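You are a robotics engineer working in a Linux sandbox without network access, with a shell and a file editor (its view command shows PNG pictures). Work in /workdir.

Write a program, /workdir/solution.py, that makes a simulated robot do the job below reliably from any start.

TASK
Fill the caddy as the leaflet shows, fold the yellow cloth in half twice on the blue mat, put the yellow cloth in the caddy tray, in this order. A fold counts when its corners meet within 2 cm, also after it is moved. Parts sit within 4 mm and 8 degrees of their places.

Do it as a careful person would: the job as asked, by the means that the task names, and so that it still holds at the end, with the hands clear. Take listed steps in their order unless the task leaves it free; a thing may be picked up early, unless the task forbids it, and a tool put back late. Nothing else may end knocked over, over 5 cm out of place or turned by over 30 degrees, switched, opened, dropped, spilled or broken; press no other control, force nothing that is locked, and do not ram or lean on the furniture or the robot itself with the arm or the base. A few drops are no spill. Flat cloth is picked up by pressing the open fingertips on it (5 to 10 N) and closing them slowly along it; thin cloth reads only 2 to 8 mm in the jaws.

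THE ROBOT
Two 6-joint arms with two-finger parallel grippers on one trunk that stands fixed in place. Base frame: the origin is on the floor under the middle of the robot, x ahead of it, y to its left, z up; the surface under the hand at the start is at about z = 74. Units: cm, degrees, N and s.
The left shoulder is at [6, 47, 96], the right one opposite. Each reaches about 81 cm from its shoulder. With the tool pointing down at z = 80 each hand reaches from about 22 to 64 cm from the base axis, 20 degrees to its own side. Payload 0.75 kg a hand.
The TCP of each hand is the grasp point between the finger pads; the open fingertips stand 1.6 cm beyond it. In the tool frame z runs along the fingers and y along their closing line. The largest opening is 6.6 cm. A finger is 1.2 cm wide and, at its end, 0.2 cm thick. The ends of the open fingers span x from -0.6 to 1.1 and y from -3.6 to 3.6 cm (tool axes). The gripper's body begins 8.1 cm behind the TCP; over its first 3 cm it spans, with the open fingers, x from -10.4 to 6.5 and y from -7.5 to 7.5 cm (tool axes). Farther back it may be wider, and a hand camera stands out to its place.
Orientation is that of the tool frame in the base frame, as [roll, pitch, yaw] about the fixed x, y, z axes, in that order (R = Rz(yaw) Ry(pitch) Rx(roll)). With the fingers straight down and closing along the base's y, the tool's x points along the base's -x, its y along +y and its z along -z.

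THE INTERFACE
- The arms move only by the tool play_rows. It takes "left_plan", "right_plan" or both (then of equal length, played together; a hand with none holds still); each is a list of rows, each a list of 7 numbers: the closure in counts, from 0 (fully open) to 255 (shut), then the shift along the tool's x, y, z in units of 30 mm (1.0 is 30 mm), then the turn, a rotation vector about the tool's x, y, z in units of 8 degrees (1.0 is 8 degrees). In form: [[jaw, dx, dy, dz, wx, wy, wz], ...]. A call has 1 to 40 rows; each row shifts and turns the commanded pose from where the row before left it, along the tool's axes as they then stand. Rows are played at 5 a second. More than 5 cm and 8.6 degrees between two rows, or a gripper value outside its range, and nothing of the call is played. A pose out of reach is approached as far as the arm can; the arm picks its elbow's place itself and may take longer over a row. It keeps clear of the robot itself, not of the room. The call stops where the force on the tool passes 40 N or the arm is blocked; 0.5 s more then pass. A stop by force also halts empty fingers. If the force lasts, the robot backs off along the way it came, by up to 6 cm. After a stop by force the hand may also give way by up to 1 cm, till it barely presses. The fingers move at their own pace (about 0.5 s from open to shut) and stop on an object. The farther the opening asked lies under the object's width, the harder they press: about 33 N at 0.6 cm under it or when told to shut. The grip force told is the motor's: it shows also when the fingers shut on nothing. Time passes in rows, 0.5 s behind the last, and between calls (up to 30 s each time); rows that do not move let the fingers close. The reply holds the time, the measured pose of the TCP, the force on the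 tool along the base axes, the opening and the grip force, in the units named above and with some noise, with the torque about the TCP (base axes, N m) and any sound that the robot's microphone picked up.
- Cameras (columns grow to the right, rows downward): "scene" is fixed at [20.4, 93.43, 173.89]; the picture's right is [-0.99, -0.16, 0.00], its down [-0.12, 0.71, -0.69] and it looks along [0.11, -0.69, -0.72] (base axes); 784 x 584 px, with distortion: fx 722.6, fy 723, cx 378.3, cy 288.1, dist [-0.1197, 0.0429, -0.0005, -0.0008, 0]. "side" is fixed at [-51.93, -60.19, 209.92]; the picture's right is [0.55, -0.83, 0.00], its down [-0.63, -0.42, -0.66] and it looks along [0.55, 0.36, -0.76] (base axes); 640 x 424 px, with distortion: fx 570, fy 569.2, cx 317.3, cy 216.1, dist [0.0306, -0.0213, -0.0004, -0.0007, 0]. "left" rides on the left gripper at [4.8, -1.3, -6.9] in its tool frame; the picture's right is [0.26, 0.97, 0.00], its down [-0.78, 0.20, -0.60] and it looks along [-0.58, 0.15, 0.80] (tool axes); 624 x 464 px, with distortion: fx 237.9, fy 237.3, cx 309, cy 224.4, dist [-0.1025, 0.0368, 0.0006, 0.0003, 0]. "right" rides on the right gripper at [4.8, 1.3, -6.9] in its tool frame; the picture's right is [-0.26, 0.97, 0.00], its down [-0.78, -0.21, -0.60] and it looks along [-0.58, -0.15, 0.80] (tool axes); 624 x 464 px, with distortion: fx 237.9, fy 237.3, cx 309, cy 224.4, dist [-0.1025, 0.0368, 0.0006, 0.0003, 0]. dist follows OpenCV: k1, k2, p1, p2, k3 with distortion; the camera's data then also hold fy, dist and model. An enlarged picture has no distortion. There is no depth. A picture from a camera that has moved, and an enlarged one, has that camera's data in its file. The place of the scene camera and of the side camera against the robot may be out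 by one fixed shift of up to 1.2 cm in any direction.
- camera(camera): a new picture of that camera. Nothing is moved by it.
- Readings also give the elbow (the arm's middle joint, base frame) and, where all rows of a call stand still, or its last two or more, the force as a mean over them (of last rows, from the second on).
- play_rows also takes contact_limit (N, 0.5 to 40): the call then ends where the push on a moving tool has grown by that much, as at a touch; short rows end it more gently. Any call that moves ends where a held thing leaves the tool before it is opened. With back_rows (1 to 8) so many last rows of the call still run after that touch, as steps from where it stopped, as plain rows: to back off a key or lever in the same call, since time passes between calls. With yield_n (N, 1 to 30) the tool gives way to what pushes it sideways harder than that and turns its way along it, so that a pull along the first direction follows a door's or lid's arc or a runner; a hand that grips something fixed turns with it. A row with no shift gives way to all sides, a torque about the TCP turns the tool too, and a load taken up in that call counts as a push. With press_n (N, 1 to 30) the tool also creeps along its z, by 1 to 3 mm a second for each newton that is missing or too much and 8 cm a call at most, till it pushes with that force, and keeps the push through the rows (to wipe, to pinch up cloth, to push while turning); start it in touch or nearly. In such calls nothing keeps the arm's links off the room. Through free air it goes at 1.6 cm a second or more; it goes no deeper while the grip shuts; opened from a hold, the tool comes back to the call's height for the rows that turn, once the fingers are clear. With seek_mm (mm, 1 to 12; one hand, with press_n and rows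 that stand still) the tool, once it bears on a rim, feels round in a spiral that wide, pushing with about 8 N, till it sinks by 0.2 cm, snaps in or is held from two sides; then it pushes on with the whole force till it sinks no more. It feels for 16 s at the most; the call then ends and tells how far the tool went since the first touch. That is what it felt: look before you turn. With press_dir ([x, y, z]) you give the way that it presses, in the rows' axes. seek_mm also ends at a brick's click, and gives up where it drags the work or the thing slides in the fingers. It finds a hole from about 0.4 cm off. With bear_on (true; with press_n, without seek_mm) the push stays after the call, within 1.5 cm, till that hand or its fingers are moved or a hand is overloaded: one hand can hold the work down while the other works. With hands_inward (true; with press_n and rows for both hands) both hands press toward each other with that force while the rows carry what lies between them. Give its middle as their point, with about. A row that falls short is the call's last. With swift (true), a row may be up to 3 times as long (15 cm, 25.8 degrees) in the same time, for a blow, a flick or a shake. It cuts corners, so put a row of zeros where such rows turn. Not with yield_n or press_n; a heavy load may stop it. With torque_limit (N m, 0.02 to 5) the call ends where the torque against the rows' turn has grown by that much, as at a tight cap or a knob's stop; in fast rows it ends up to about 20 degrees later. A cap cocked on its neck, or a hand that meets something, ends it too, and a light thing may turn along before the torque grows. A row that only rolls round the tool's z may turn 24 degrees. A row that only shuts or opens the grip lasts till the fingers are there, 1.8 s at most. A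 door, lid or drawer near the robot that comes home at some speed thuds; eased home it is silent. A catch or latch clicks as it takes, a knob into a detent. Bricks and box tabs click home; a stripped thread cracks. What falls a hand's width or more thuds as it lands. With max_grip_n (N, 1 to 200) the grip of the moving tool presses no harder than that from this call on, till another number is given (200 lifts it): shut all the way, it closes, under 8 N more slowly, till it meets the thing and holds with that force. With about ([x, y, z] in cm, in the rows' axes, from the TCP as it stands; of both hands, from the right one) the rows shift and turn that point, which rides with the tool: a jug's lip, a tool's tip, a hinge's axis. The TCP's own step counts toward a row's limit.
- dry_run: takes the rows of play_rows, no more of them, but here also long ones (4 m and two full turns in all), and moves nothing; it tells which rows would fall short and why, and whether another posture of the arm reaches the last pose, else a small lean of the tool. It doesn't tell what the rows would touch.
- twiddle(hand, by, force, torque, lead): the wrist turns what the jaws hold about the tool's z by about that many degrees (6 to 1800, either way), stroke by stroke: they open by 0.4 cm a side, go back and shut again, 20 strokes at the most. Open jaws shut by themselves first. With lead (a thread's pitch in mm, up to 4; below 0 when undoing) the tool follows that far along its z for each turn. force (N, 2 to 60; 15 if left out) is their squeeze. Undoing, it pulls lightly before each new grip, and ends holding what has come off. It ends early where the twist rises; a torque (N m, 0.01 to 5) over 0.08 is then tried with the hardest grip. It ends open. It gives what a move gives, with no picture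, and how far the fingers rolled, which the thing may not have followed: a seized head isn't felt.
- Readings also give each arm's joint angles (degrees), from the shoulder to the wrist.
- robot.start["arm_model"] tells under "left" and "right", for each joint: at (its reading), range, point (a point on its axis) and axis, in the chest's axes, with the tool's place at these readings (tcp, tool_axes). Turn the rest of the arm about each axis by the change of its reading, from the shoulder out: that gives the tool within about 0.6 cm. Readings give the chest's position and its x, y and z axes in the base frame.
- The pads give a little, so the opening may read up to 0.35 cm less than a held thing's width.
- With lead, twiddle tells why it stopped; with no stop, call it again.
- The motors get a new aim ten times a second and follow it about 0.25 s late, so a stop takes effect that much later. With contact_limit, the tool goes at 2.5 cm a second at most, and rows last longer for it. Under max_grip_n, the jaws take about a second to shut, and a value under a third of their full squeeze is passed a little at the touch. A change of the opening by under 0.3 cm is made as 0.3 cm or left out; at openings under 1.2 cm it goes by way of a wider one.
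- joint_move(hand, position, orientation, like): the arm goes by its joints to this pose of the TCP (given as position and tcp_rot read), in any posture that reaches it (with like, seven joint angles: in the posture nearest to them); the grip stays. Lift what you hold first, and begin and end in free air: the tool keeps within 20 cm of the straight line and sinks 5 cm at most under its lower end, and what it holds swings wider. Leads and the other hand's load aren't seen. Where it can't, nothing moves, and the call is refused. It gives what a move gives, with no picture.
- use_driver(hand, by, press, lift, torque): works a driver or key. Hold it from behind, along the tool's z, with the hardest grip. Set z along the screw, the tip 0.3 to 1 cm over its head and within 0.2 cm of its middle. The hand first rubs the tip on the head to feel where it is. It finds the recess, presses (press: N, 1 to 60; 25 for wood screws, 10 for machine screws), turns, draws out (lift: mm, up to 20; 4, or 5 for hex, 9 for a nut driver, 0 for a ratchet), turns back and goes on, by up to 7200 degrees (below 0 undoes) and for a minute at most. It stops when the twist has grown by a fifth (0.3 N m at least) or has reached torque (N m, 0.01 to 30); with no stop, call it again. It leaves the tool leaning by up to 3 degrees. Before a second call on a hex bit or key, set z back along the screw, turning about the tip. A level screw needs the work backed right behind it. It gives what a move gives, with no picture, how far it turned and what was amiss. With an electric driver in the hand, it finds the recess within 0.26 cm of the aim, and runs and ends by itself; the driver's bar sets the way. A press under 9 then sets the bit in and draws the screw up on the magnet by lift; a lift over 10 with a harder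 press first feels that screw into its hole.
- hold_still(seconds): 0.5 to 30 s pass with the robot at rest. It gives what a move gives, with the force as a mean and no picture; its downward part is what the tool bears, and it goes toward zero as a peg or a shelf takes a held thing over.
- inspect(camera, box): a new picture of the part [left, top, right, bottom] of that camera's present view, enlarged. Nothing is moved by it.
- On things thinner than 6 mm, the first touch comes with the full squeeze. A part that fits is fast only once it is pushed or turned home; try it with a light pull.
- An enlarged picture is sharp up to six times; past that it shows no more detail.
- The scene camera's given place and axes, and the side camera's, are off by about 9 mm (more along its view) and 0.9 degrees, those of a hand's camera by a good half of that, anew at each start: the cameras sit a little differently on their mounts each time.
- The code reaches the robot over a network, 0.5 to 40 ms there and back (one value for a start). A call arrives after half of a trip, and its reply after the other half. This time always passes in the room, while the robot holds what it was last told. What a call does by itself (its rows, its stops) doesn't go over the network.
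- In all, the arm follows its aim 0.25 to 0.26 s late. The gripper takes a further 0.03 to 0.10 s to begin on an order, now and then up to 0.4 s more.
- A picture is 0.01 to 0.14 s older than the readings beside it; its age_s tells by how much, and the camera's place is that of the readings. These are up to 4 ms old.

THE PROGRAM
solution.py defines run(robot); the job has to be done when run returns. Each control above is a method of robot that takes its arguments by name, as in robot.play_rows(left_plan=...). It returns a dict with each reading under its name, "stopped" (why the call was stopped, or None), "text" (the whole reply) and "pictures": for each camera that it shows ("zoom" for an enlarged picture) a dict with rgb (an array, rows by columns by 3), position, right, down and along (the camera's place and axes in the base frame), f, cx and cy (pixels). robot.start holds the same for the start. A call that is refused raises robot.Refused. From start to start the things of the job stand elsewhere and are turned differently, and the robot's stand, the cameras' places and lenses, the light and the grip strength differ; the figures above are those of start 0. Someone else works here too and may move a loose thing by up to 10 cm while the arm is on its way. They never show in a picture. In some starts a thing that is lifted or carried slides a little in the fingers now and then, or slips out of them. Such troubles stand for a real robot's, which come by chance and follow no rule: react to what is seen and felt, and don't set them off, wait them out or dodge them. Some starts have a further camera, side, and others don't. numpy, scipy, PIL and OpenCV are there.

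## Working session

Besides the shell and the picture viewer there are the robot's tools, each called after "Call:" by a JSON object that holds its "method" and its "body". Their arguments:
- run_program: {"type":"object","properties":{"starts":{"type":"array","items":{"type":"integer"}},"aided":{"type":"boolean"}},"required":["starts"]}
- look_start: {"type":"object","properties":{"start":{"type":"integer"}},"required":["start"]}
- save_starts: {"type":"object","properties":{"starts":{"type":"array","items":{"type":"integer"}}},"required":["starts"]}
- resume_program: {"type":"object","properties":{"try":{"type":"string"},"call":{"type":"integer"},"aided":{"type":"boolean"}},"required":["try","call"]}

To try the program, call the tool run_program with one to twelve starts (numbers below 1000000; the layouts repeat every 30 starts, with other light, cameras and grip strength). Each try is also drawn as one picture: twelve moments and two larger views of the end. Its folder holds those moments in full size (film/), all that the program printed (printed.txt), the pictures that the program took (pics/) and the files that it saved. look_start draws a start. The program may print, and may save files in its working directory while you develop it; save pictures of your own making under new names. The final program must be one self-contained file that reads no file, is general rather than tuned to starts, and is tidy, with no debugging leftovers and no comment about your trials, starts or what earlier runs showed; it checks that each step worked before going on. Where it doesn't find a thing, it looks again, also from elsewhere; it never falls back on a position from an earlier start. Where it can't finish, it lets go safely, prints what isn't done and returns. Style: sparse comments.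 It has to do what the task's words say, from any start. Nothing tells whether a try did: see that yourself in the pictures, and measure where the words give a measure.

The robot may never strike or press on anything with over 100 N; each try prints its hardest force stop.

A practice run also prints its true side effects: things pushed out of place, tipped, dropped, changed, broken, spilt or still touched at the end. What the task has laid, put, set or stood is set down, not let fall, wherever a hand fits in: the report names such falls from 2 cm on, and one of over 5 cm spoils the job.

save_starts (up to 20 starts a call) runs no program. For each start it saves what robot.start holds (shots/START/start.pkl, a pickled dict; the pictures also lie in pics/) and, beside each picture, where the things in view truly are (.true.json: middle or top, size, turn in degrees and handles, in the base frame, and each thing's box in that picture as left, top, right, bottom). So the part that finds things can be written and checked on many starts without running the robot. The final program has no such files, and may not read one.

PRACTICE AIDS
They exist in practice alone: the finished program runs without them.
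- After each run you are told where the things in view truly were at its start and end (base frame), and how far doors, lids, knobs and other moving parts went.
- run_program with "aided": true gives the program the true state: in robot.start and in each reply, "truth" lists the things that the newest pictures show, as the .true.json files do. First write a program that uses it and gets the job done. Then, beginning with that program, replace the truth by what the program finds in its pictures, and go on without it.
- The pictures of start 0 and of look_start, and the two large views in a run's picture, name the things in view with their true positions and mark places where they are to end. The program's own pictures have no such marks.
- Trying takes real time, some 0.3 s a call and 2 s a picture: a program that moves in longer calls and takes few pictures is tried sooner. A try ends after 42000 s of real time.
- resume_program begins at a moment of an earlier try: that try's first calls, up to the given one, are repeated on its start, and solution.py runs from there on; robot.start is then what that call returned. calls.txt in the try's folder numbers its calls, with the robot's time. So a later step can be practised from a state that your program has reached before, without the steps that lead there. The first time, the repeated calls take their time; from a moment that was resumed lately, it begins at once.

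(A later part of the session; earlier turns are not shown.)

```bash
cd /workdir && tail -c +28001 src/p7_fold.py; cat src/p9_run.py
```

```text
en(hold)
        turns = np.array([(9, -12, 0, 15), (7, -13, 30, 15), (3, -14, 60, 15)] + [(out, 8 + y, 90, z) for y, z in LANDING])
        self.carry(hold, turns[:, :3] + [STAND_FRONT, 0, 0], turns[:, 2:] * [0, 1], 3, STAND_TOP)
        mark('strip', None)  # dev
        return self.take_corners(Hold(0, self.splays, (-1, -1)))

    def second_fold(self, hold):
        """Lay half of the hanging strip on the mat and bring the held corners down on the free ones."""
        def along(place, stops, step):
            self.carry(hold._replace(span=hold.span + P['taut']), np.r_[placed(place, [0, P['aside']]), place[2]], stops, step)
            check_hold(left, right)

        left, right, place, hang = self.left, self.right, self.quarter, CLOTH - 1.6
        back = -min(9, place[0] - STAND_FRONT - 5)
        along(place, [(back, hang + 3)], 4)
        mark('hung2', None)  # dev
        along(place, [(back, hang), (back + 3.5, hang - 1.2, 92), (back + 9, hang - 2.5, 95), (9, hang - 4.5, 98),
                      (13, hang - 8.4, 105), (15.5, 14, 100), (13.5, 12.3, 75), (11, 10.3, 58), (9, 8.5, 45)], 2)
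        patch = Patch([look(right), look(left)], place, MAT_TOP + 0.5)
        corners = [patch.corner(heading(place[2] - way), place[:2], 8) for way in (135, 155, 170)]
        turns = wrap(bearing(np.array([corner.inward for corner in corners])) - 45 - place[2])
        corner, turn = min(zip(corners, turns), key=lambda option: option[0].blunt + abs(option[1]) / 10)
        mark('laid', None, corner=corner.point, off=local(place, corner.point), blunt=corner.blunt, turn=turn)  # dev
        if corner.blunt > P['blunt'] or abs(turn) > 30:
            raise Trouble("the strip's free end does not lie flat")
        target = np.r_[corner.point, place[2] + 0.7 * np.clip(turn, -20, 20)]
        along(target, [(5, 5.7, 30), (P['short'], 3.3, 10), (P['short'], P['low'], 0)], 1.5)
        mark('down', left)  # dev
        unclamp(left, right)
        square = self.find_square(np.r_[placed(target, [7, 7]), target[2]])
        self.inspect_corners(square, MAT_TOP)
        return square

    def inspect_corners(self, square, ground):
        corner = placed(square, [-CLOTH / 4, -CLOTH / 4, ground + 0.5])
        stances = [facing(corner, 14, way, 40 * heading(way)) for way in square[2] + np.array([10, 45, 80])]
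        arm = max(self.right, self.left, key=lambda arm: sum(map(arm.reaches, stances)))
        arm.opening = arm.OPEN
        self.approach({arm: self.clear(arm, reachable(arm, stances[0]))})
        for stance in stances:
            sweep({arm: [self.clear(arm, reachable(arm, stance))]}, wait=2)
            view = magnify(look(arm), corner, 5)
            mark('close', None, hand=arm.name, corner=corner, yaw=square[2])  # dev
        arm.move(raised(arm.pose, TABLE + 15))

    def find_square(self, near):
        self.stand_by()
        outline = Patch([self.peer(self.left, near, 26)], near, MAT_TOP + 0.5).outline(near[2])
        mark('square', None, sides=outline.sides, lack=norm(outline.tips - outline.corners), yaw=outline.yaw)  # dev
        if np.abs(outline.sides - CLOTH / 2).max() > P['square']:
            raise Trouble("the second fold is not even")
        return np.r_[outline.corners.mean(0), outline.yaw]

    def slide(self, arm, square, goal):
        """The open fingertips push the folded cloth to another place."""
        way, turn = goal[:2] - square[:2], wrap(goal[2] - square[2])
        far = max(square[:2], goal[:2], key=lambda point: norm(point - arm.shoulder[:2]))
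        tools = {arm: shifted(self.pinches(arm, far, [bearing(arm.outward(far)) - turn / 2])[0][1], square[:2] - far, 0.5)}
        self.approach(tools)
        touch(tools, arm.OPEN, 3)
        press({arm: gliding(arm, way, turn)}, 3)
        arm.move(shifted(arm.pose, z=5))

    def launch(self, tray):
        """The folded cloth's place in front of the tray, with its closed corner toward the right hand."""
        for offset in (-19, -8.5), (-19, -7), (-19, -5), (-17, -10), (-15, -11), (-13, -13):
            spot = placed(tray, offset)
            with suppress(Trouble):
                way = self.pinches(self.right, spot + self.right.outward(spot), [bearing(spot - tray[:2])])[0][1][5]
                place = np.r_[spot + P['beak'] * heading(way), way + 135]
                if place[0] > STAND_FRONT + 12:
                    return place
        raise Trouble("the right hand does not reach past the caddy")

    def store(self, square):
        """Pinch the folded cloth at its closed corner and draw it low over the wall, so that it trails into the tray."""
        right, tray = self.right, self.tray
        goal = self.launch(tray)
        self.slide(min(self.left, right, key=lambda arm: norm(goal[:2] - arm.shoulder[:2])), square, goal)
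        square = self.find_square(goal)
        spot = square[:2] + P['beak'] * heading(square[2] + 45)
        tool = self.pinches(right, spot, [square[2] - 135])[0][1]
        self.approach({right: tool})
        pinch({right: tool}, (P['wide'], right.OPEN))
        way, stops = tray[:2] + (P['beak'] + 0.5) * unit(tray[:2] - spot) - spot, []
        turn = wrap(bearing(way) - square[2] - 40)
        for share, z in (0, P['lift'] - 1), (0.12, P['lift']), (0.3, P['lift']), (0.5, P['lift'] - 1), (0.7, 2.8), (0.85, 2.1), (1, 1.2):
            point, spin = at_height(spot + share * way, TABLE + z), tool[5] + turn * (1 - np.exp(-3 * share))
            stops.append(self.clear(right, dangling(right, point, spin, (1 - share) * tool[3:5]), 0.8))
        self.retake = self.take_from_tray
        sweep({right: stops}, 1.5)
        mark('drawn', right, gap=10 * right.gap)  # dev
        release(right)
        patch = Patch([self.peer(right, tray, 30)], tray, FLOOR + 0.7, ["dark"])
        over, outline = outside(tray, TRAY_SIZE, patch.rim).max(), patch.outline(bearing(way) - 45)
        mark('stored', None, over=over, area=patch.area, sides=outline.sides, lack=norm(outline.tips - outline.corners), yaw=outline.yaw - tray[2], mid=local(tray, patch.middle))  # dev
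        if over > 0.5 or not 0.2 < patch.area / CLOTH ** 2 < 0.28:
            raise Trouble("the cloth does not lie folded in the tray")
        self.stand_by()
        self.inspect_corners(np.r_[outline.corners.mean(0), outline.yaw], FLOOR)

    def fold_and_store(self):
        strip = self.first_fold(self.lay_flat())
        self.store(self.second_fold(self.change_grip(strip)))

    def finish(self, mishaps):
        """Start over until the cloth lies well folded in the tray."""
        for _ in range(14):
            try:
                return self.fold_and_store()
            except mishaps as trouble:
                print(f"Starting over with the cloth: {trouble}.")
            with suppress(*mishaps):
                self.put_down()
            for arm in (self.left, self.right):
                with suppress(*mishaps):
                    arm.untangle()
        raise Trouble("the cloth could not be folded well enough")


# ---------------------------------------------------------------- the job

def run(robot):
    arms = Arm(robot, "left"), Arm(robot, "right")
    mishaps = Trouble, robot.Refused, ValueError, IndexError
    undone = ["filling the caddy", "folding the cloth and putting it in the tray"]
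    try:
        table = Table(survey_table(robot, *arms))
        filling = Filling(table)
        filling.fill()
        undone.pop(0)
        Folding(table).finish(mishaps)
        undone = ["leaving the caddy filled and in its place"]
        filling.check()
        table.return_caddy()
        print("Done: the caddy is filled and the folded cloth lies in its tray.")
    except mishaps as trouble:
        print(f"Not done: {'; '.join(undone)} ({trouble}).")
    for arm in arms:
        with suppress(*mishaps):
            arm.jaws(arm.OPEN)
            park(arm)
```

```bash
cd /workdir && cp -r src /tmp/src_ctx24 && cat src/p1_core.py src/p2_view.py
```

```text
"""Fill the caddy, fold the yellow cloth twice on the mat and lay it in the caddy's tray.

Lengths are in cm and angles in degrees. A tool pose is [x, y, z, lean_x, lean_y, spin]:
the fingers point down, are spun about the vertical and then lean toward (lean_x, lean_y).
"""
from collections import namedtuple
from contextlib import suppress
from itertools import product

import cv2
import numpy as np
from scipy import ndimage
from scipy.spatial import KDTree
from scipy.spatial.transform import Rotation

TABLE = 74.0
MAT_TOP = TABLE + 0.15
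MAT_SIZE = np.array([40.0, 37.0])
MAT_COLOUR = np.float32([74, 104, 135])
CADDY_SIZE = np.array([24.0, 26.8])
WALL_TOP = TABLE + 2.2
RIM = TABLE + 3.0
FLOOR = TABLE + 0.4
TRAY_SIZE = np.array([23.0, 19.8])
WELL_ROW, TRAY_ROW = 10.4, -3.0
STAND_FRONT, STAND_TOP = 17.5, 83.0

# In the leaflet's order. Each is a round body with a cap; well is its place along the caddy's row.
Item = namedtuple("Item", "name colour label width shoulder cap cap_width height well")
ITEMS = (
    Item("air duster", "red", "red", 4.4, 9.6, "red", 1.4, 11.8, -8.6),
    Item("putty pot", "green", "green", 3.8, 5.6, "green", 3.8, 5.6, -3.2),
    Item("screen spray", "teal", "teal", 3.2, 7.8, "white", 1.7, 10.6, 1.6),
    Item("swab tube", "white", "dark", 2.7, 8.1, "white", 2.7, 8.1, 5.9),
    Item("keyboard brush", "orange", "orange", 2.2, 5.4, "brown", 1.8, 7.7, 9.7),
)


class Trouble(Exception):
    """A step did not work."""


# ---------------------------------------------------------------- geometry

def first(pair):
    return pair[0]


def norm(v):
    return np.linalg.norm(v, axis=-1)


def unit(v):
    return np.asarray(v) / np.maximum(norm(v), 1e-9)[..., None]


def heading(angle):
    return np.stack([np.cos(np.radians(angle)), np.sin(np.radians(angle))], -1)


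def bearing(v):
    return np.degrees(np.arctan2(v[..., 1], v[..., 0]))


def left_of(v):
    return np.stack([-v[..., 1], v[..., 0]], -1)


def wrap(angle, period=360):
    return (angle + period / 2) % period - period / 2


def at_height(xy, z):
    xy = np.asarray(xy, float)[..., :2]
    return np.concatenate([xy, np.broadcast_to(np.asarray(z)[..., None], xy[..., :1].shape)], -1)


def placed(place, points):
    """Points of a thing that stands at place = [x, y, yaw], in the base frame."""
    points = np.array(points, float)
    ex = heading(place[2])
    points[..., :2] = place[:2] + points[..., :1] * ex + points[..., 1:2] * left_of(ex)
    return points


def rot(vector):
    return Rotation.from_rotvec(np.radians(vector)).as_matrix()


def frame(position, axes):
    out = np.zeros(np.shape(axes)[:-2] + (4, 4))
    out[..., :3, :3], out[..., :3, 3], out[..., 3, 3] = axes, position, 1
    return out


def pose(xy, z, spin, lean=(0, 0)):
    return np.array([xy[0], xy[1], z, lean[0], lean[1], spin], float)


def shifted(tool, xy=(0, 0), z=0):
    return tool + [xy[0], xy[1], z, 0, 0, 0]


def raised(tool, z):
    return shifted(tool, z=max(z - tool[2], 0))


def pose_frame(tool):
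    return frame(tool[:3], rot([tool[4], -tool[3], 0]) @ rot([0, 0, tool[5]]) @ np.diag([-1, 1, -1]))


def frame_pose(matrix):
    along = matrix[:3, 2]
    lean = unit(along[:2]) * np.degrees(np.arctan2(norm(along[:2]), -along[2]))
    spin = bearing(-rot([-lean[1], lean[0], 0]) @ matrix[:3, 0])
    return np.r_[matrix[:3, 3], lean, spin]


def robust_fit(misfit, start, mean, spread, noise, rounds=6):
    """Gauss-Newton with a Gaussian prior and Cauchy weights. Gives the fit and its covariance."""
    x = np.array(start, float)
    prior = 1 / np.asarray(spread, float) ** 2
    for _ in range(rounds):
        r = misfit(x)
        slope = np.stack([(misfit(x + 1e-3 * e) - r) / 1e-3 for e in np.eye(len(x))], 1)
        step = np.zeros(len(x))
        for _ in range(4):
            left = r + slope @ step
            scale = 2 * max(noise, np.median(np.abs(left)))
            weight = 1 / (1 + (left / scale) ** 2) / noise ** 2
            normal = slope.T @ (weight[:, None] * slope) + np.diag(prior)
            step = -np.linalg.solve(normal, slope.T @ (weight * r) + prior * (x - mean))
        x += step
        if np.abs(slope @ step).max() < 0.1 * noise:
            break
    return x, np.linalg.inv(normal)


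# ---------------------------------------------------------------- arms

class Arm:
    """One arm. Its poses are true ones: the readings corrected by the fitted errors."""

    UPPER, CRANK, FORE, HAND = 30.585, 11.227, 30.0, 19.98
    OPEN = 6.6
    FRICTION = np.array([0.15, 1.0, 0.4, 0.2, 0.25, 0.15])
    LIMITS = np.array([[-172, -100, 4, -172, -102, -172], [172, 69.8, 175, 172, 124, 172]])
    # joint zeros, shift and tilt of the base, shift and turn of the camera
    ERROR_SPREAD = np.array([1, 1, 1, 3, 3, 3, .5, .5, .15, .3, .3, .6, .6, .6, .4, .4, .4])

    def __init__(self, robot, name):
        self.robot, self.name = robot, name
        self.side = 1 if name == "left" else -1
        self.shoulder = np.array([6.0, 47.0 * self.side, 96.0])
        self.error = np.zeros(len(self.ERROR_SPREAD))
        self.balance = np.ones(3, np.float32)
        self.lead = np.zeros(6)
        self.note(robot.start)
        self.opening = self.OPEN if self.grip < 5 else 0.0

    def note(self, reply):
        def read(key):
            return np.array(reply[f"{self.name}_{key}"], float)
        self.joints = np.delete(read("joint angles"), 2)
        self.joints[[0, 3, 5]] *= -self.side
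        self.reading = frame(read("position"),
                             Rotation.from_euler("xyz", read("tcp_rot"), degrees=True).as_matrix())
        self.gap, self.grip, self.force = read("finger_gap"), read("grasp_force"), read("force")

    def chain(self, joints):
        waist, upper, elbow, twist, pitch, roll = np.moveaxis(np.radians(joints), -1, 0)
        bent, fore = upper + np.radians(self.CRANK), upper + elbow
        out = self.UPPER * np.sin(bent) + self.FORE * np.sin(fore)
        up = self.UPPER * np.cos(bent) + self.FORE * np.cos(fore)
        axes = (Rotation.from_euler("ZY", np.stack([waist, fore], -1))
                * Rotation.from_euler("ZYZ", np.stack([twist, pitch, roll], -1))).as_matrix()
        wrist = self.shoulder + np.stack([out * np.cos(waist), out * np.sin(waist), up], -1)
        return frame(wrist + self.HAND * axes[..., 2], axes)

    def base(self, error):
        tilt = rot([error[9], error[10], 0])
        return frame(self.shoulder + error[6:9] - tilt @ self.shoulder, tilt)

    def corrected(self, joints, reading, error):
        return (self.base(error) @ self.chain(joints + error[:6])
                @ np.linalg.inv(self.chain(joints)) @ reading)

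    def camera(self, joints, reading, error):
        return self.corrected(joints, reading, error) @ frame(error[11:14], rot(error[14:]))

    @property
    def tool(self):
        return self.corrected(self.joints, self.reading, self.error)

    @property
    def pose(self):
        return self.unwound(frame_pose(self.tool))

    def outward(self, point):
        return unit(np.asarray(point)[..., :2] - self.shoulder[:2])

    def unwound(self, tool):
        ahead = bearing(self.outward(tool))
        return np.r_[tool[:5], ahead + wrap(tool[5] - ahead)]

    def route(self, stops):
        """The present pose and the stops, with each wide spin going the way round that the wrist allows."""
        poses = np.array([self.pose, *map(self.unwound, stops)])
        poses[:, 5] = np.unwrap(poses[:, 5], discont=320, period=360)
        return poses

    def stretch(self, tool):
        """How far the wrist is from the shoulder in this pose."""
        target = np.linalg.inv(self.base(self.error)) @ pose_frame(tool)
        return norm(target[:3, 3] - self.HAND * target[:3, 2] - self.shoulder)

    def joints_for(self, tool):
        target = np.linalg.inv(self.base(self.error)) @ pose_frame(tool)
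        wrist = target[:3, 3] - self.HAND * target[:3, 2] - self.shoulder
        a, b, c = self.UPPER, self.FORE, min(norm(wrist), self.UPPER + self.FORE - 0.02)
        waist = bearing(wrist)
        upper = np.degrees(np.arctan2(norm(wrist[:2]), wrist[2])
                           - np.arccos((a * a + c * c - b * b) / (2 * a * c))) - self.CRANK
        elbow = np.degrees(np.arccos((c * c - a * a - b * b) / (2 * a * b))) + self.CRANK
        hand = rot([0, -upper - elbow, 0]) @ rot([0, 0, -waist]) @ target[:3, :3]
        twist = bearing(hand[:, 2])
        hand = rot([0, 0, -twist]) @ hand
        pitch, roll = np.degrees(np.arctan2([hand[0, 2], hand[1, 0]], [hand[2, 2], hand[1, 1]]))
        return np.array([waist, upper, elbow, twist, pitch, roll]) - self.error[:6]

    def reaches(self, tool, stretch=59.0):
        joints = self.joints_for(tool)
        return (22 < self.stretch(tool) < stretch and joints[1] < 68.5 and 12 < joints[4] < 120
                and abs(joints[3]) < 140 and abs(joints[5]) < 165)

    def turning(self, start, end, count):
        """Poses on which each joint turns evenly, so that the wrist never passes through straight."""
        joints = np.linspace(self.joints_for(start), self.joints_for(end), count + 1)[1:] + self.error[:6]
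        return [raised(frame_pose(matrix), min(start[2], end[2])) for matrix in self.base(self.error) @ self.chain(joints)]

    def leg(self, start, end, count):
        line = list(np.linspace(start, end, count + 1)[1:])
        return line if min(self.joints_for(tool)[4] for tool in line) > 10 else self.turning(start, end, count)

    def aims(self, path):
        """Joint aims for a path, each running ahead by what the joint's friction holds back."""
        joints = np.unwrap([self.joints_for(tool) for tool in [self.pose, *path]], period=360, axis=0)
        aims = [joints[0] + self.lead]
        for before, after in zip(joints, joints[1:]):
            self.lead = np.clip(self.lead + 3 * (after - before), -self.FRICTION, self.FRICTION)
            aims.append(after + self.lead)
        return np.clip(aims, *self.LIMITS)

    def row(self, step=(0, 0, 0, 0, 0, 0)):
        return [float(np.clip(255 * (1 - self.opening / self.OPEN), 0, 255)), *map(float, step)]

    def play(self, rows, **options):
        reply = self.robot.play_rows(**{f"{self.name}_plan": rows}, **options)
        self.note(reply)
        return reply

    def move(self, *stops, step=4.0, **options):
        poses, path = self.route(stops), []
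        for start, end in zip(poses, poses[1:]):
            path += self.leg(start, end, row_count(end - start, step))
        return follow({self: path}, **options)

    def swing(self, tool, wait=1):
        count = int(np.abs(self.joints_for(tool) - self.joints_for(self.pose)).max() / 8) + 1
        return follow({self: self.turning(self.pose, tool, count)}, wait=wait)

    def untangle(self):
        """Go back to the first posture if the wrist has flipped over."""
        if self.joints[4] < 0 or abs(self.joints[3]) > 150:
            self.play([self.row([*self.tool[2, :3], 0, 0, 0])] * 4)
            home = [list(self.robot.start[f"{self.name}_{key}"]) for key in ("position", "tcp_rot", "joint angles")]
            self.note(self.robot.joint_move(hand=self.name, position=home[0], orientation=home[1], like=home[2]))

    def settle(self, tool, within=0.12, tries=8, point=(0, 0, 0), height=None):
        """Correct until the given point of the tool is where this pose would have it."""
        for _ in range(tries):
            off = ((self.tool - pose_frame(tool)) @ [*point, 1])[:3]
            if norm(off[:2]) < within and abs(off[2]) < (height or 2 * within):
                return True
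            self.move(tool, wait=1)
        return False

    def press(self, rows, force, **options):
        down = [float(part) for part in -self.tool[2, :3]]
        return self.play(rows, press_n=force, press_dir=down, **options)

    def jaws(self, opening, rows=1, wait=2, **options):
        plan = []
        for self.opening in np.linspace(self.opening, opening, rows + 1)[1:]:
            plan.append(self.row())
        return self.play(plan + [self.row()] * wait, **options)


def row_count(ways, step):
    return np.maximum(norm(ways[..., :3]) / step, norm(ways[..., 3:]) / 7).astype(int) + 1


def steps_between(frames):
    local = np.linalg.inv(frames[:-1]) @ frames[1:]
    turns = Rotation.from_matrix(local[:, :3, :3]).as_rotvec(degrees=True)
    return np.c_[local[:, :3, 3] / 3, turns / 8]


def follow(paths, wait=0, **options):
    """Move one or both arms along paths of equal length. Gives why it stopped, or None."""
    aims = {arm: arm.aims(path) for arm, path in paths.items()}
    steps = np.array([steps_between(arm.chain(aim)) for arm, aim in aims.items()])
    turns = np.abs(np.diff(list(aims.values()), axis=1)).max(-1)
    parts = np.max([norm(steps[..., :3]) / 1.6, norm(steps[..., 3:]), turns / 25], (0, 1)).astype(int) + 1
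    plans = {}
    for arm, aim in aims.items():
        fine = [aim[:1]] + [np.linspace(a, b, n + 1)[1:] for a, b, n in zip(aim, aim[1:], parts)]
        rows = [arm.row(step) for step in steps_between(arm.chain(np.concatenate(fine)))]
        plans[f"{arm.name}_plan"] = rows + [arm.row()] * wait
    for row in range(0, parts.sum() + wait, 40):
        reply = arm.robot.play_rows(**{k: rows[row:row + 40] for k, rows in plans.items()}, **options)
        for arm in paths:
            arm.note(reply)
        if reply["stopped"]:
            return reply["stopped"]
    return None


# ---------------------------------------------------------------- pictures

def sample(image, pixels):
    flat = np.asarray(pixels, np.float32).reshape(-1, 2)
    padded = np.resize(flat, (len(flat) // 1024 + 1, 1024, 2))
    values = cv2.remap(np.asarray(image, np.float32), padded, None, cv2.INTER_LINEAR)
    values = values.reshape((-1,) + image.shape[2:])[:len(flat)]
    return values.reshape(np.shape(pixels)[:-1] + image.shape[2:])


def disc(radius):
    y, x = np.mgrid[-int(radius):int(radius) + 1, -int(radius):int(radius) + 1]
    return (np.hypot(x, y) <= radius).astype(np.uint8)


def grid(centre, half, cell):
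    ticks = np.arange(-round(half / cell), round(half / cell) + 1) * cell
    return np.stack(np.meshgrid(centre[0] + ticks, centre[1] + ticks), -1)


class View:
    """A picture from a hand's camera."""

    def __init__(self, arm, picture):
        self.arm, self.joints = arm, arm.joints
        axes = Rotation.from_matrix(np.transpose([picture[k] for k in ("right", "down", "along")]))
        self.reading = frame(picture["position"], axes.as_matrix())
        self.focal = np.array([picture["f"], picture.get("fy", picture["f"])])
        self.centre = np.array([picture["cx"], picture["cy"]])
        self.dist = np.array(picture.get("dist", np.zeros(5)), float)
        self.raw = cv2.GaussianBlur(np.asarray(picture["rgb"], np.float32), (0, 0), 0.7)
        self.size = np.array(self.raw.shape[1::-1])
        self.masks = {}

    @property
    def rgb(self):
        return self.raw * self.arm.balance

    @property
    def frame(self):
        return self.arm.camera(self.joints, self.reading, self.arm.error)

    def project(self, points, camera=None):
        camera = self.frame if camera is None else camera
        local = (points - camera[:3, 3]) @ camera[:3, :3]
        x, y = np.moveaxis(np.clip(local[..., :2] / np.maximum(local[..., 2:], 0.01), -4, 4), -1, 0)
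        k1, k2, p1, p2 = self.dist[:4]
        r = x * x + y * y
        gain = 1 + k1 * r + k2 * r * r + 2 * (p1 * y + p2 * x)
        return np.stack([x * gain + p2 * r, y * gain + p1 * r], -1) * self.focal + self.centre

    def rays(self, pixels):
        """Undistorted directions in the camera's axes, with z = 1."""
        seen = (np.asarray(pixels, float) - self.centre) / self.focal
        rays = at_height(seen, 1.0)
        for _ in range(12):
            rays[..., :2] += 0.8 * (seen - (self.project(rays, np.eye(4)) - self.centre) / self.focal)
        return rays

    def on_level(self, pixels, z):
        camera = self.frame
        rays = self.rays(pixels) @ camera[:3, :3].T
        return (camera[:3, 3] + rays * (z - camera[2, 3]) / rays[..., 2:])[..., :2]

    def shows(self, pixels, margin=2):
        return ((pixels >= margin) & (pixels <= self.size - 1 - margin)).all(-1)

    def mask(self, colour):
        if self.masks.get(colour, (None,))[0] is not self.arm.balance:
            self.masks[colour] = self.arm.balance, self.classify(colour)
        return self.masks[colour][1]

    def classify(self, colour):
        r, g, b = np.moveaxis(np.log(self.rgb + 8), -1, 0)
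        red, blue, light = r - g, b - g, self.rgb.max(-1)
        grey = (np.abs(red - 0.08) < 0.25) & (np.abs(blue + 0.03) < 0.27)
        return {
            "blue": lambda: (blue - red > 0.4) & (red < -0.15) & (blue > 0.12),
            "wood": lambda: (red + 0.45 * blue > 0.08) & (red < 0.6) & (blue < -0.1),
            "straw": lambda: (red + 0.42 * blue < 0.06) & (np.abs(red - 0.25) < 0.25) & (blue < -0.24),
            "yellow": lambda: self.mask("straw") & ((light > 150) | (blue < -0.6)),
            "red": lambda: (red > 0.6) & (blue > -0.35),
            "green": lambda: (red < -0.12) & (blue < -0.3),
            "teal": lambda: (red < -0.35) & (np.abs(blue) < 0.25),
            "orange": lambda: (red > 0.42) & (blue < -0.48),
            "brown": lambda: (np.abs(red - 0.17) < 0.07) & (np.abs(blue + 0.16) < 0.09) & (light < 95),
            "white": lambda: grey & (light > 150),
            "dark": lambda: grey & (light < 125),
        }[colour]()

    def tint(self, colour):
        return self.rgb @ np.float32({
            "red": (1, -0.5, -0.5), "green": (-0.6, 1.3, -0.7), "teal": (-1, 0.5, 0.5),
            "white": (0.2, 0.2, 0.2), "orange": (0.8, 0, -0.8)}[colour])


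def look(arm):
    return View(arm, arm.robot.camera(camera=arm.name)["pictures"][arm.name])


def magnify(view, point, radius):
    """An enlarged picture of what lies within the radius of the point."""
    half = radius * view.focal[0] / norm(point - view.frame[:3, 3])
    centre = np.clip(view.project(point), half, view.size - half)
    box = [int(edge) for edge in (*(centre - half), *(centre + half))]
    return View(view.arm, view.arm.robot.inspect(camera=view.arm.name, box=box)["pictures"]["zoom"])


def facing(point, distance, spin, lean=(0, 0)):
    """The pose from which the hand's camera sees the point clear of the fingers."""
    tool = pose(point, point[2], spin, lean)
    tool[:3] -= pose_frame(tool)[:3, :3] @ [4.8 - 0.2 * distance, 0, distance - 6.9]
    return tool
```

```bash
cd /workdir && cat src/p4b_table.py src/p5_caddy.py; grep -n "def off_stand" -A14 /tmp/src_ctx23/p6_cloth.py; grep -n off_stand /tmp/src_ctx23/p7_fold.py; cat dev/cy.py dev/y1.py dev/mk.sh dev/v.sh
```

```text
# ---------------------------------------------------------------- room for the hands

def block(*spans):
    ticks = [np.linspace(low, high, int((high - low) / 1.7) + 2) for low, high in spans]
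    return np.stack(np.meshgrid(*ticks), -1).reshape(-1, 3)


HAND_BODY = np.concatenate([block((-1.9, 2.4), (-7.5, 7.5), (-9.8, -7)), block((3, 6.7), (-2.4, 2.4), (-9.3, -7)),
                            block((-3.6, 2.5), (-3, 3), (-22, -10)), block((-10.6, -4), (-2.4, 2.4), (-14, -9.7))])


def hand_points(opening):
    fingers = [(x * min(0.6 + 0.42 * d, 2.8), side * (opening / 2 + y * np.clip(0.55 * d - 0.2, 0.2, 2.5)), 1.6 - d)
               for d in np.arange(0, 8.5, 0.9) for x in (-1, 0, 1) for y in (0, 1) for side in (-1, 1)]
    return np.concatenate([fingers, HAND_BODY])


def backed(tool, distance):
    return np.r_[tool[:3] - distance * pose_frame(tool)[:3, 2], tool[3:]]


def rolled(point, yaw, tilt):
    """The pose with the fingertips on the point and the wrist tilted back."""
    return backed(frame_pose(frame(point, rot([0, 0, yaw]) @ rot([0, -tilt, 0]) @ np.diag([-1, 1, -1]))), TIP)


def local(place, points):
    return placed(np.array([0, 0, -place[2]]), np.asarray(points)[..., :2] - place[:2])


def outside(place, size, points):
    """How far the points lie outside a rectangle; negative inside it."""
    return (np.abs(local(place, points)) - size / 2).max(-1)


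class Table:
    """Where things stand, and how much room they leave a hand."""

    def __init__(self, survey):
        self.left, self.right = survey.arms
        self.mat, self.caddy, self.caddy_home, self.places = survey.mat, survey.caddy, survey.caddy, {}
        for item in ITEMS:
            spots = self.ground(self.caddy, 42)
            sure, place = find_standing(survey.views, item, spots[spots[:, 2] == TABLE])
            if sure > 0.35:
                self.places[item] = place

    def well(self, item):
        return Place(placed(self.caddy, [item.well, WELL_ROW, FLOOR]), UP)

    def move_caddy(self, caddy):
        seated = [item for item, place in self.places.items() if norm(place.foot - self.well(item).foot) < 0.1]
        self.caddy = caddy
        self.places.update({item: self.well(item) for item in seated})

    def overview(self, arm, point, distance=30):
        """Look at the point from three sides, and measure the caddy's place anew."""
        park(self.left if arm is self.right else self.right)
        arm.opening, ahead, views = arm.OPEN, arm.outward(point), []
        for side in (1, 0, -1):
            stances = [raised(facing(at_height(point, TABLE + 3), distance, bearing(ahead) + 35 * side,
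                                     tilt * ahead - 8 * side * left_of(ahead)), CLEAR) for tilt in range(10, 51, 5)]
            travel(arm, next((s for s in stances if arm.reaches(s, 57)), within_reach(arm, stances[4])))
            views.append(look(arm))
        old = self.caddy  # dev
        rough = seek_caddy(views, self.caddy)
        fits = [fit for view in views if (fit := track_caddy(view, rough)) is not None]
        if fits:
            self.move_caddy(np.median(fits, 0))
        mark('overview', None, fits=len(fits), moved=self.caddy - old)  # dev
        return views

    def shift_caddy(self, way):
        """The right hand takes the caddy by a wall and slides it this way."""
        arm, caddy = self.right, self.caddy
        options = [rolled(placed(caddy, [u, v, TABLE + 0.9]), caddy[2] + yaw, tilt) for tilt in (0, 20, -20)
                   for u, v, yaw in ((8, -13.1, 180), (11.7, -9, 90), (5, -13.1, 180), (11.7, -5, 90), (2, -13.1, 180))]
        tool = max(options, key=lambda t: arm.reaches(t) * min(
            1, *(self.room(arm, shifted(t, share * way, 2 * share), hand_points(2.8)) for share in (0, 1))))
        park(self.left)
        arm.opening = 2.8
        travel(arm, shifted(tool, z=3))
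        arm.settle(tool, 0.3, 3, height=0.25)
        arm.jaws(0, rows=3)
        mark('wall', arm, gap=arm.gap, way=way, tool=tool)  # dev
        arm.move(shifted(arm.pose, way), step=0.4, wait=1)
        arm.jaws(2.0)
        arm.move(shifted(arm.pose, z=6), step=2)
        self.overview(arm, caddy[:2] + way)

    def return_caddy(self):
        for _ in range(3):
            way = self.caddy_home[:2] - self.caddy[:2]
            if norm(way) < 3.6:
                return
            self.shift_caddy(way - unit(way))
        raise Trouble("the caddy is not back in its place")

    def ground(self, near, span):
        """Spots on the table and in the tray."""
        spots = grid(near, span, 0.4).reshape(-1, 2)
        within = outside(self.caddy, CADDY_SIZE, spots) < 0
        free = ~within | (local(self.caddy, spots)[:, 1] < WELL_ROW - 3)
        return at_height(spots, np.where(within, FLOOR, TABLE))[free & (spots[:, 0] > STAND_FRONT) | ~free.any()]

    def room(self, arm, tool, hand, item=None):
        """Least distance from these points of the hand, and from the forearm, to all but the item."""
        matrix = pose_frame(tool)
        wrist = backed(tool, arm.HAND)[:3]
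        forearm = wrist + np.outer(range(0, 25, 3), unit(arm.shoulder - wrist)) - [0, 0, 4]
        points = np.concatenate([hand @ matrix[:3, :3].T + matrix[:3, 3], forearm])
        xy, z = points[:, :2], points[:, 2]
        back, off = local(self.caddy, xy)[:, 1], outside(self.caddy, CADDY_SIZE, xy)
        top = np.where(norm(points - tool[:3]) > 6, z - TABLE, np.inf)
        stand = np.maximum(xy[:, 0] - STAND_FRONT - 1, z - STAND_TOP - 2)
        leaflet = np.maximum(19 + 0.5 * (z - TABLE) - back, z - 101)
        walls = np.maximum(np.abs(off + 0.25) - 0.25, z - WALL_TOP)
        wells = np.max([off, WELL_ROW - 3 - back, z - RIM], 0) + 0.7
        items = []
        for other, (foot, axis) in self.places.items():
            aside, along = norm(np.cross(points - foot, axis)), (points - foot) @ axis
            items += [np.max([aside - width / 2, along - height, -along], 0) for width, height
                      in ((other.width, other.shoulder), (other.cap_width, other.height)) if other is not item]
        return np.min([top, stand, leaflet, walls, wells, *items])


# ---------------------------------------------------------------- filling the caddy

def gripping(point, yaw, tilt):
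    """The pose that has the point between its fingertips, with a level closing line."""
    return shifted(pose(point, point[2], yaw, tilt * heading(yaw)), -0.4 * np.sin(np.radians(tilt)) * heading(yaw))


def grips(arm, item, place, tilt):
    """The poses that hold the item at this place with the fingers tilted so far from its axis."""
    point = place.foot + max(4.6, item.shoulder - 1.8) * place.axis
    if place.axis[2]:
        turns = sorted(range(-140, 141, 10), key=abs) if abs(tilt) < 70 else ()
        return [gripping(point, bearing(arm.outward(point)) + turn, tilt) for turn in turns]
    side = 1 if tilt > 0 else -1
    cos, sin = heading(tilt - 90 * side)
    if cos < 0.69:
        return []
    tool = gripping(point, bearing(side * place.axis), tilt - 90 * side)
    return [arm.unwound(backed(tool, max(TIP - (item.width / 2 - 0.25 - 0.6 * abs(sin)) / cos, 0)))]


def footed(tool, foot, point):
    """The pose, moved so that the held item's foot is at the point."""
    return np.r_[point - pose_frame(tool)[:3, :3] @ foot, tool[3:]]


Grasp = namedtuple("Grasp", "room arm tilt take")


class Filling:
    def __init__(self, table):
        self.table, self.left, self.right, self.places = table, table.left, table.right, table.places

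    def in_well(self, views, item):
        """An empty well looks black."""
        foot = self.table.well(item).foot
        light = np.median([sample(view.rgb.max(-1), view.project(at_height(grid(foot, 0.6, 0.3), RIM))) for view in views])
        return light > 45 and find_standing(views, item, at_height(grid(foot, 0.8, 0.4).reshape(-1, 2), FLOOR))[0] > 0.45

    def identify(self, views, item, near):
        well, spots = self.table.well(item), self.table.ground(near, 22)
        if norm(near - well.foot[:2]) < 15 and self.in_well(views, item):
            mark('identify', None, item=item.name, kind='W', place=np.r_[well], true=where(item))  # dev
            return well
        options = [(sure * sharpness(views, item, place), place)
                   for sure, place in (find_standing(views, item, spots), find_lying(views, item, spots)) if sure > 0.3]
        place = max(options, key=first)[1] if options else None
        mark('identify', None, item=item.name, kind='?' if place is None else 'S' if place.axis[2] else 'L', place=np.r_[place] if place else np.zeros(6), true=where(item))  # dev
        return place

    def locate(self, item):
        """Look for the item where it was last, then all round the caddy."""
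        last = [self.places[item].foot[:2]] if item in self.places else []
        for near in last + list(placed(self.table.caddy, [(0, -14), (20, -10), (0, 10), (-22, -8)])):
            arm = self.right if norm(near - self.right.shoulder[:2]) < norm(near - self.left.shoulder[:2]) + 10 else self.left
            place = self.identify(self.table.overview(arm, near), item, near)
            if place is not None:
                self.places[item] = place
                return place
        raise Trouble(f"the {item.name} was not found")

    def best_grip(self, arm, item, places, tilt, spare=0.5, wanted=0.9):
        """The room that the best pose for one of these places leaves, with the pose and the place."""
        hand, best = hand_points(min(item.width + spare, arm.OPEN)), (-9, None, None)
        for place in places:
            for rank, tool in enumerate(grips(arm, item, place, tilt)):
                if best[0] < wanted - rank / 120 and arm.stretch(tool) < 59.8:
                    path = [backed(tool, distance) for distance in (0, 3, 6, 10)]
                    if arm.reaches(tool, 59.8) and arm.reaches(path[-1], 59.8):
                        room = min(wanted, *(self.table.room(arm, p, hand, item) for p in path))
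                        best = max(best, (room - rank / 120, tool, place), key=first)
        return best

    def plan(self, item, targets, steepest, least):
        source = self.places[item]
        best = Grasp(-0.65, None, 0, None)
        for tilt in sorted(range(0 if source.axis[2] else -steepest, steepest + 1, 4), key=abs):
            for arm in (self.right, self.left):
                if best.room < 0.9 - abs(tilt) / 200 and grips(arm, item, source, tilt):
                    room = self.best_grip(arm, item, targets, tilt)[0]
                    if room - abs(tilt) / 200 > best.room:
                        spare, take, _ = self.best_grip(arm, item, [source], tilt, 2.0, 1.5)
                        if spare > least:
                            best = max(best, Grasp(min(room, 0.6 * spare) - abs(tilt) / 200, arm, tilt, take), key=first)
        return best if best.arm else None

    def in_tray(self, item, turns=()):
        """Places in the tray where the item can wait for a better grip: upright, or lying so turned from the arm."""
        others = [foot + other.height / 2 * axis for other, (foot, axis) in self.places.items() if other is not item]
        spots = [spot for spot in placed(self.table.caddy, [(3.5, -5, FLOOR), (-3.5, -5, FLOOR), (3.5, 0, FLOOR)])
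                 if all(norm(spot - other) > 8 for other in others)]
        axes = at_height(heading(bearing(self.right.outward(self.table.caddy)) + np.array(turns)), 0)
        return ([Place(spot + item.width / 2 * UP - item.height / 2 * axis, axis) for axis in axes for spot in spots]
                or [Place(spot, UP) for spot in spots])

    def pick(self, item, grasp):
        """Gives the item's place in the tool's axes."""
        arm, tool, (foot, axis) = grasp.arm, grasp.take, self.places[item]
        park(self.left if arm is self.right else self.right)
        arm.opening = arm.OPEN
        travel(arm, backed(tool, 10))
        view, spots = look(arm), foot + 0.9 * item.shoulder * axis + at_height(grid((0, 0), 0.8, 0.4), 0)
        if sample(view.mask(item.colour) | view.mask(item.cap), view.project(spots)).mean() < 0.1:
            raise Trouble(f"the {item.name} is no longer where it was")
        arm.opening = min(item.width + 2.0, arm.OPEN)
        if arm.move(backed(tool, 7), backed(tool, 1), step=2.5, wait=1):
            raise Trouble(f"the way to the {item.name} is blocked")
        arm.settle(tool, 0.15, 5 if axis[2] else 2, height=0.3)
        inverse = np.linalg.inv(arm.tool)
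        arm.jaws(item.width - 0.2, rows=5, wait=1)
        arm.jaws(0)
        self.check_grip(item, arm)
        return Place((inverse @ [*foot, 1])[:3] * [1, 0, 1], inverse[:3, :3] @ axis)

    def check_grip(self, item, arm, stopped=None):
        if stopped or abs(arm.gap - item.width) > 0.6:
            raise Trouble(f"the {item.name} is not firmly in the hand")

    def carry(self, item, arm, held, tool):
        """Take the item to a pose by the lowest way that has room, going round the others if need be."""
        axes = [np.cross((0, 1, 0), held.axis), (0, 1, 0), held.axis]
        rims = [held.foot + at_height(item.width / 2 * heading(np.arange(0, 360, 45)), z) @ axes for z in (0, 3)]
        hand, start, tool = np.concatenate([hand_points(item.width), *rims]), arm.pose, arm.unwound(tool)
        detours = [(0, 0), *(size * heading(way) for size in (5, 9) for way in (0, 30, -30, 60, -60, 90, -90))]
        for lift, detour in product(range(4, 20, 2), detours):
            top = max(start[2] + lift, tool[2])
            stops = raised(start, top), raised(shifted(start, detour), top), raised(tool, top)
            path = arm.leg(*stops[:2], 5)[1:] + arm.leg(*stops[1:], 23)
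            if all(self.table.room(arm, p, hand, item) > 1.3 for p in path) and arm.reaches(stops[1], 60.3):
                break
        mark('carry', None, lift=lift, detour=detour)  # dev
        stopped = arm.move(*stops, tool, step=2.5, wait=1)
        self.places[item] = Place(at_height(arm.pose, TABLE), UP)
        self.check_grip(item, arm, stopped)

    def seat(self, item, grasp, held):
        """Dip the tipped item's low edge into the well, draw it against the wall, right it and push it down."""
        arm = grasp.arm
        _, tool, well = self.best_grip(arm, item, [self.table.well(item)], grasp.tilt)
        mouth = np.r_[well.foot[:2], tool[5]]

        def over(forward, aside, z, tip=9):
            return footed(gripping(well.foot, tool[5], grasp.tilt + tip), held.foot, placed(mouth, [forward, aside, RIM + z]))

        def foot():
            point = arm.tool @ [*held.foot, 1]
            return np.r_[local(mouth, point), point[2] - RIM]

        self.carry(item, arm, held, over(0, 0, 1.8, 5))
        for forward, aside in ((0.35, 0), (0.6, 0.3), (0.6, -0.3)):
            arm.settle(over(forward, aside, 0.9), 0.12, 5, held.foot, 0.3)
            arm.move(over(forward - 0.2, aside, -0.6), step=0.3)
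            trace = []  # dev
            for count in range(9):
                trace.append(foot())  # dev
                if foot()[2] < -0.6 or foot()[0] < -0.8:
                    break
                arm.move(over(foot()[0] - 0.22, aside + 0.1 * (-1) ** count, foot()[2] - 0.13), wait=1)
            self.check_grip(item, arm)
            mark('dipped', arm, trace=np.array(trace), true=where(item))  # dev
            wall = max(foot()[0], -0.5)
            for tip in (9, 8, 6, 4, 2, 2, 2):
                _, y, z = foot()
                if -2.3 < z < -0.4:
                    arm.move(over(wall * (z > -1.5) - 0.1, y, z - 0.5, tip), step=0.25, wait=1)
                    trace.append(foot())  # dev
            mark('seated', None, trace=np.array(trace[count + 1:]))  # dev
            if foot()[2] < -1.3:
                return self.let_go(item, arm, well, 0.5)
        raise Trouble(f"the {item.name} does not go into its well")

    def set_down(self, item, grasp, held, places):
        arm = grasp.arm
        _, tool, place = self.best_grip(arm, item, places, grasp.tilt)
        if tool is None:
            raise Trouble(f"there is no place for the {item.name}")
        self.carry(item, arm, held, footed(tool, held.foot, place.foot + 3.5 * UP))
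        arm.move(shifted(arm.pose, z=-2), step=1)
        arm.press([arm.row()] * 8, 2)
        self.let_go(item, arm, place, 1.5)

    def let_go(self, item, arm, place, spare):
        self.places[item] = place
        arm.jaws(item.width + spare, rows=4)
        arm.move(backed(arm.pose, 10), step=2.5)

    def fetch(self, item):
        """Take the item to its well or, if no grip does for that, to the tray."""
        aims = [([self.table.well(item)], 60), (self.in_tray(item), 68),
                (self.in_tray(item, (150, -150, 120, -120)), 132), (self.in_tray(item, (80, -80, 40, -40)), 132)]
        for least, (targets, steepest) in [*product([0.8], aims[:2]), *product([-0.8], aims)]:
            if grasp := self.plan(item, targets, steepest, least):
                break
        else:
            raise Trouble(f"the {item.name} is out of reach")
        mark('plan', None, item=item.name, hand=grasp.arm.name, tilt=grasp.tilt, room=grasp.room, steepest=steepest)  # dev
        arm, held = grasp.arm, None
        try:
            held = self.pick(item, grasp)
            if steepest == 60:
                self.seat(item, grasp, held)
            else:
                self.set_down(item, grasp, held, targets)
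        except Trouble as trouble:
            mark('trouble', None, why=str(trouble), gap=arm.gap)  # dev
            with suppress(Trouble):
                if held and abs(arm.gap - item.width) < 0.6:
                    return self.set_down(item, grasp, held, self.in_tray(item) + self.in_tray(item, range(0, 360, 45)))
            if held and arm.gap > 0.5:
                arm.press([arm.row()] * 25, 2)
            self.let_go(item, arm, self.places[item], 1.5)

    def draw_caddy(self):
        """Draw the caddy a little nearer if a well is at the end of the arms' reach."""
        arm, well = self.right, self.table.well(ITEMS[0]).foot
        if min(norm(well - hand.shoulder * [1, 1, 0] - FLOOR * UP) for hand in (self.left, arm)) < 75.8:
            return
        self.table.shift_caddy(-min(norm(well[:2] - arm.shoulder[:2]) - 74.8, 3.4) * arm.outward(well))

    def fill(self):
        self.draw_caddy()
        for item in ITEMS:
            for _ in range(8):
                if norm(self.locate(item).foot - self.table.well(item).foot) < 0.1:
                    break
                self.fetch(item)
            else:
                raise Trouble(f"the {item.name} is not in its well")

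    def check(self):
        views = self.table.overview(self.right, placed(self.table.caddy, [0, WELL_ROW]))
        for item in ITEMS:
            if not self.in_well(views, item):
                raise Trouble(f"the {item.name} is no longer in its well")
170:def off_stand(arm, tool, point, room):
171-    """The pose, shifted until this point of the hand is clear of the stand's edge by the arm's own readings too."""
172-    tip = np.linalg.inv(pose_frame(tool)) @ [*point, 1]
173-    x, z = (arm.chain(arm.joints_for(tool)) @ tip)[[0, 2]] - [STAND_FRONT, STAND_TOP]
174-    if point[2] < STAND_TOP:
175-        return shifted(tool, (max(room - x, 0), 0))
176-    return shifted(tool, z=max(np.sqrt(room ** 2 - np.clip(x, 0, room) ** 2) - z, 0))
177-
178-
179-def sweep(stops, step=3.0, wait=1):
180-    """Move one or both hands through their stops, keeping time with each other."""
181-    legs = {arm: arm.route(poses) for arm, poses in stops.items()}
182-    counts = row_count(np.diff(list(legs.values()), axis=1), step).max(0)
183-    paths = {arm: sum(map(arm.leg, poses, poses[1:], counts), []) for arm, poses in legs.items()}
184-    holders = [arm for arm in paths if arm.opening == 0 and arm.gap > 0.08]
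354:            return self.clear(arm, off_stand(arm, tool, point, room), 0.4, HAND_BODY)
import traceback
SHOTS = {'hung1', 'hung2', 'fail', 'short', 'lay1', 'stretched', 'landed', 'strip', 'tail'}
LIMIT = 1700
CHOICES = dict(apex=[2], ridge=[-135], out=[3.2], comb=[0], lack=[.9], flat=[1.0], blunt=[4], square=[4], crease=[14.6], over=[2.5], edge=[0.5], grip=[2.4], dive=[40], rear=[28], short=[2.8], wide=[6], lift=[6], beak=[7.3], iron=[7.4], aside=[2.5], taut=[.6], low=[1.6])
def cycles(F):
    rng = np.random.default_rng(); LOG['state']['bench'] = F.bench; t0 = time.time(); quick = 0
    while time.time() - t0 < LIMIT and quick < 4:
        CYCLE[0] += 1; t1 = NOW[0]
        P.update({k: v[rng.integers(len(v))] for k, v in CHOICES.items()})
        try:
            F.fold_and_store()
        except Trouble as e: mark('fail', None, why=str(e))
        except Exception: mark('fail', None, why=traceback.format_exc()[-400:])
        try:
            F.put_down()
        except Exception as e: mark('fail', None, why='putdown ' + repr(e))
        for a in (F.left, F.right): a.untangle()
        quick = quick + 1 if NOW[0] - t1 < 40 else 0; dump()
def go(F, L, R): cycles(F)
import traceback
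def run(robot):
    robot = Spy(robot); L, R = Arm(robot, 'left'), Arm(robot, 'right'); ROBOT[:] = robot, L, R
    rng = np.random.default_rng(); out = []
    try:
        s = survey_table(robot, L, R); table = Table(s)
        LOG['state'] = dict(L=L.error, R=R.error, mat=s.mat, caddy=s.caddy, bal=(L.balance, R.balance))
        try: Filling(table).fill()
        except Exception as e:
            print(traceback.format_exc()[-300:])
            for a in (L, R): a.jaws(6.6); a.move(raised(a.pose, 95))
        LOG['state']['caddy_end'] = table.caddy; note_('FILLED')
        cycles(Folding(table))
    except Exception: print(traceback.format_exc()[-600:])
    finally: dump(); print('t', NOW[0], round(time.time() - T0))
#!/bin/sh
# dev/mk.sh experiment.py : solution.py = sources (without the final run) + hook + experiment
cd /workdir; cat $(ls src/p*.py | grep -v p9_) dev/hook.py "$@" > solution.py; python3 -m py_compile solution.py
python3 dev/lint.py | grep undefined | grep -v "set()"
true
#!/bin/sh
# dev/v.sh experiment.py "k=v, ..."
cd /workdir; echo "V=dict($2)" > /tmp/v.py; dev/mk.sh ${3:-dev/st55.py} dev/rs.py dev/cy.py /tmp/v.py $1
```

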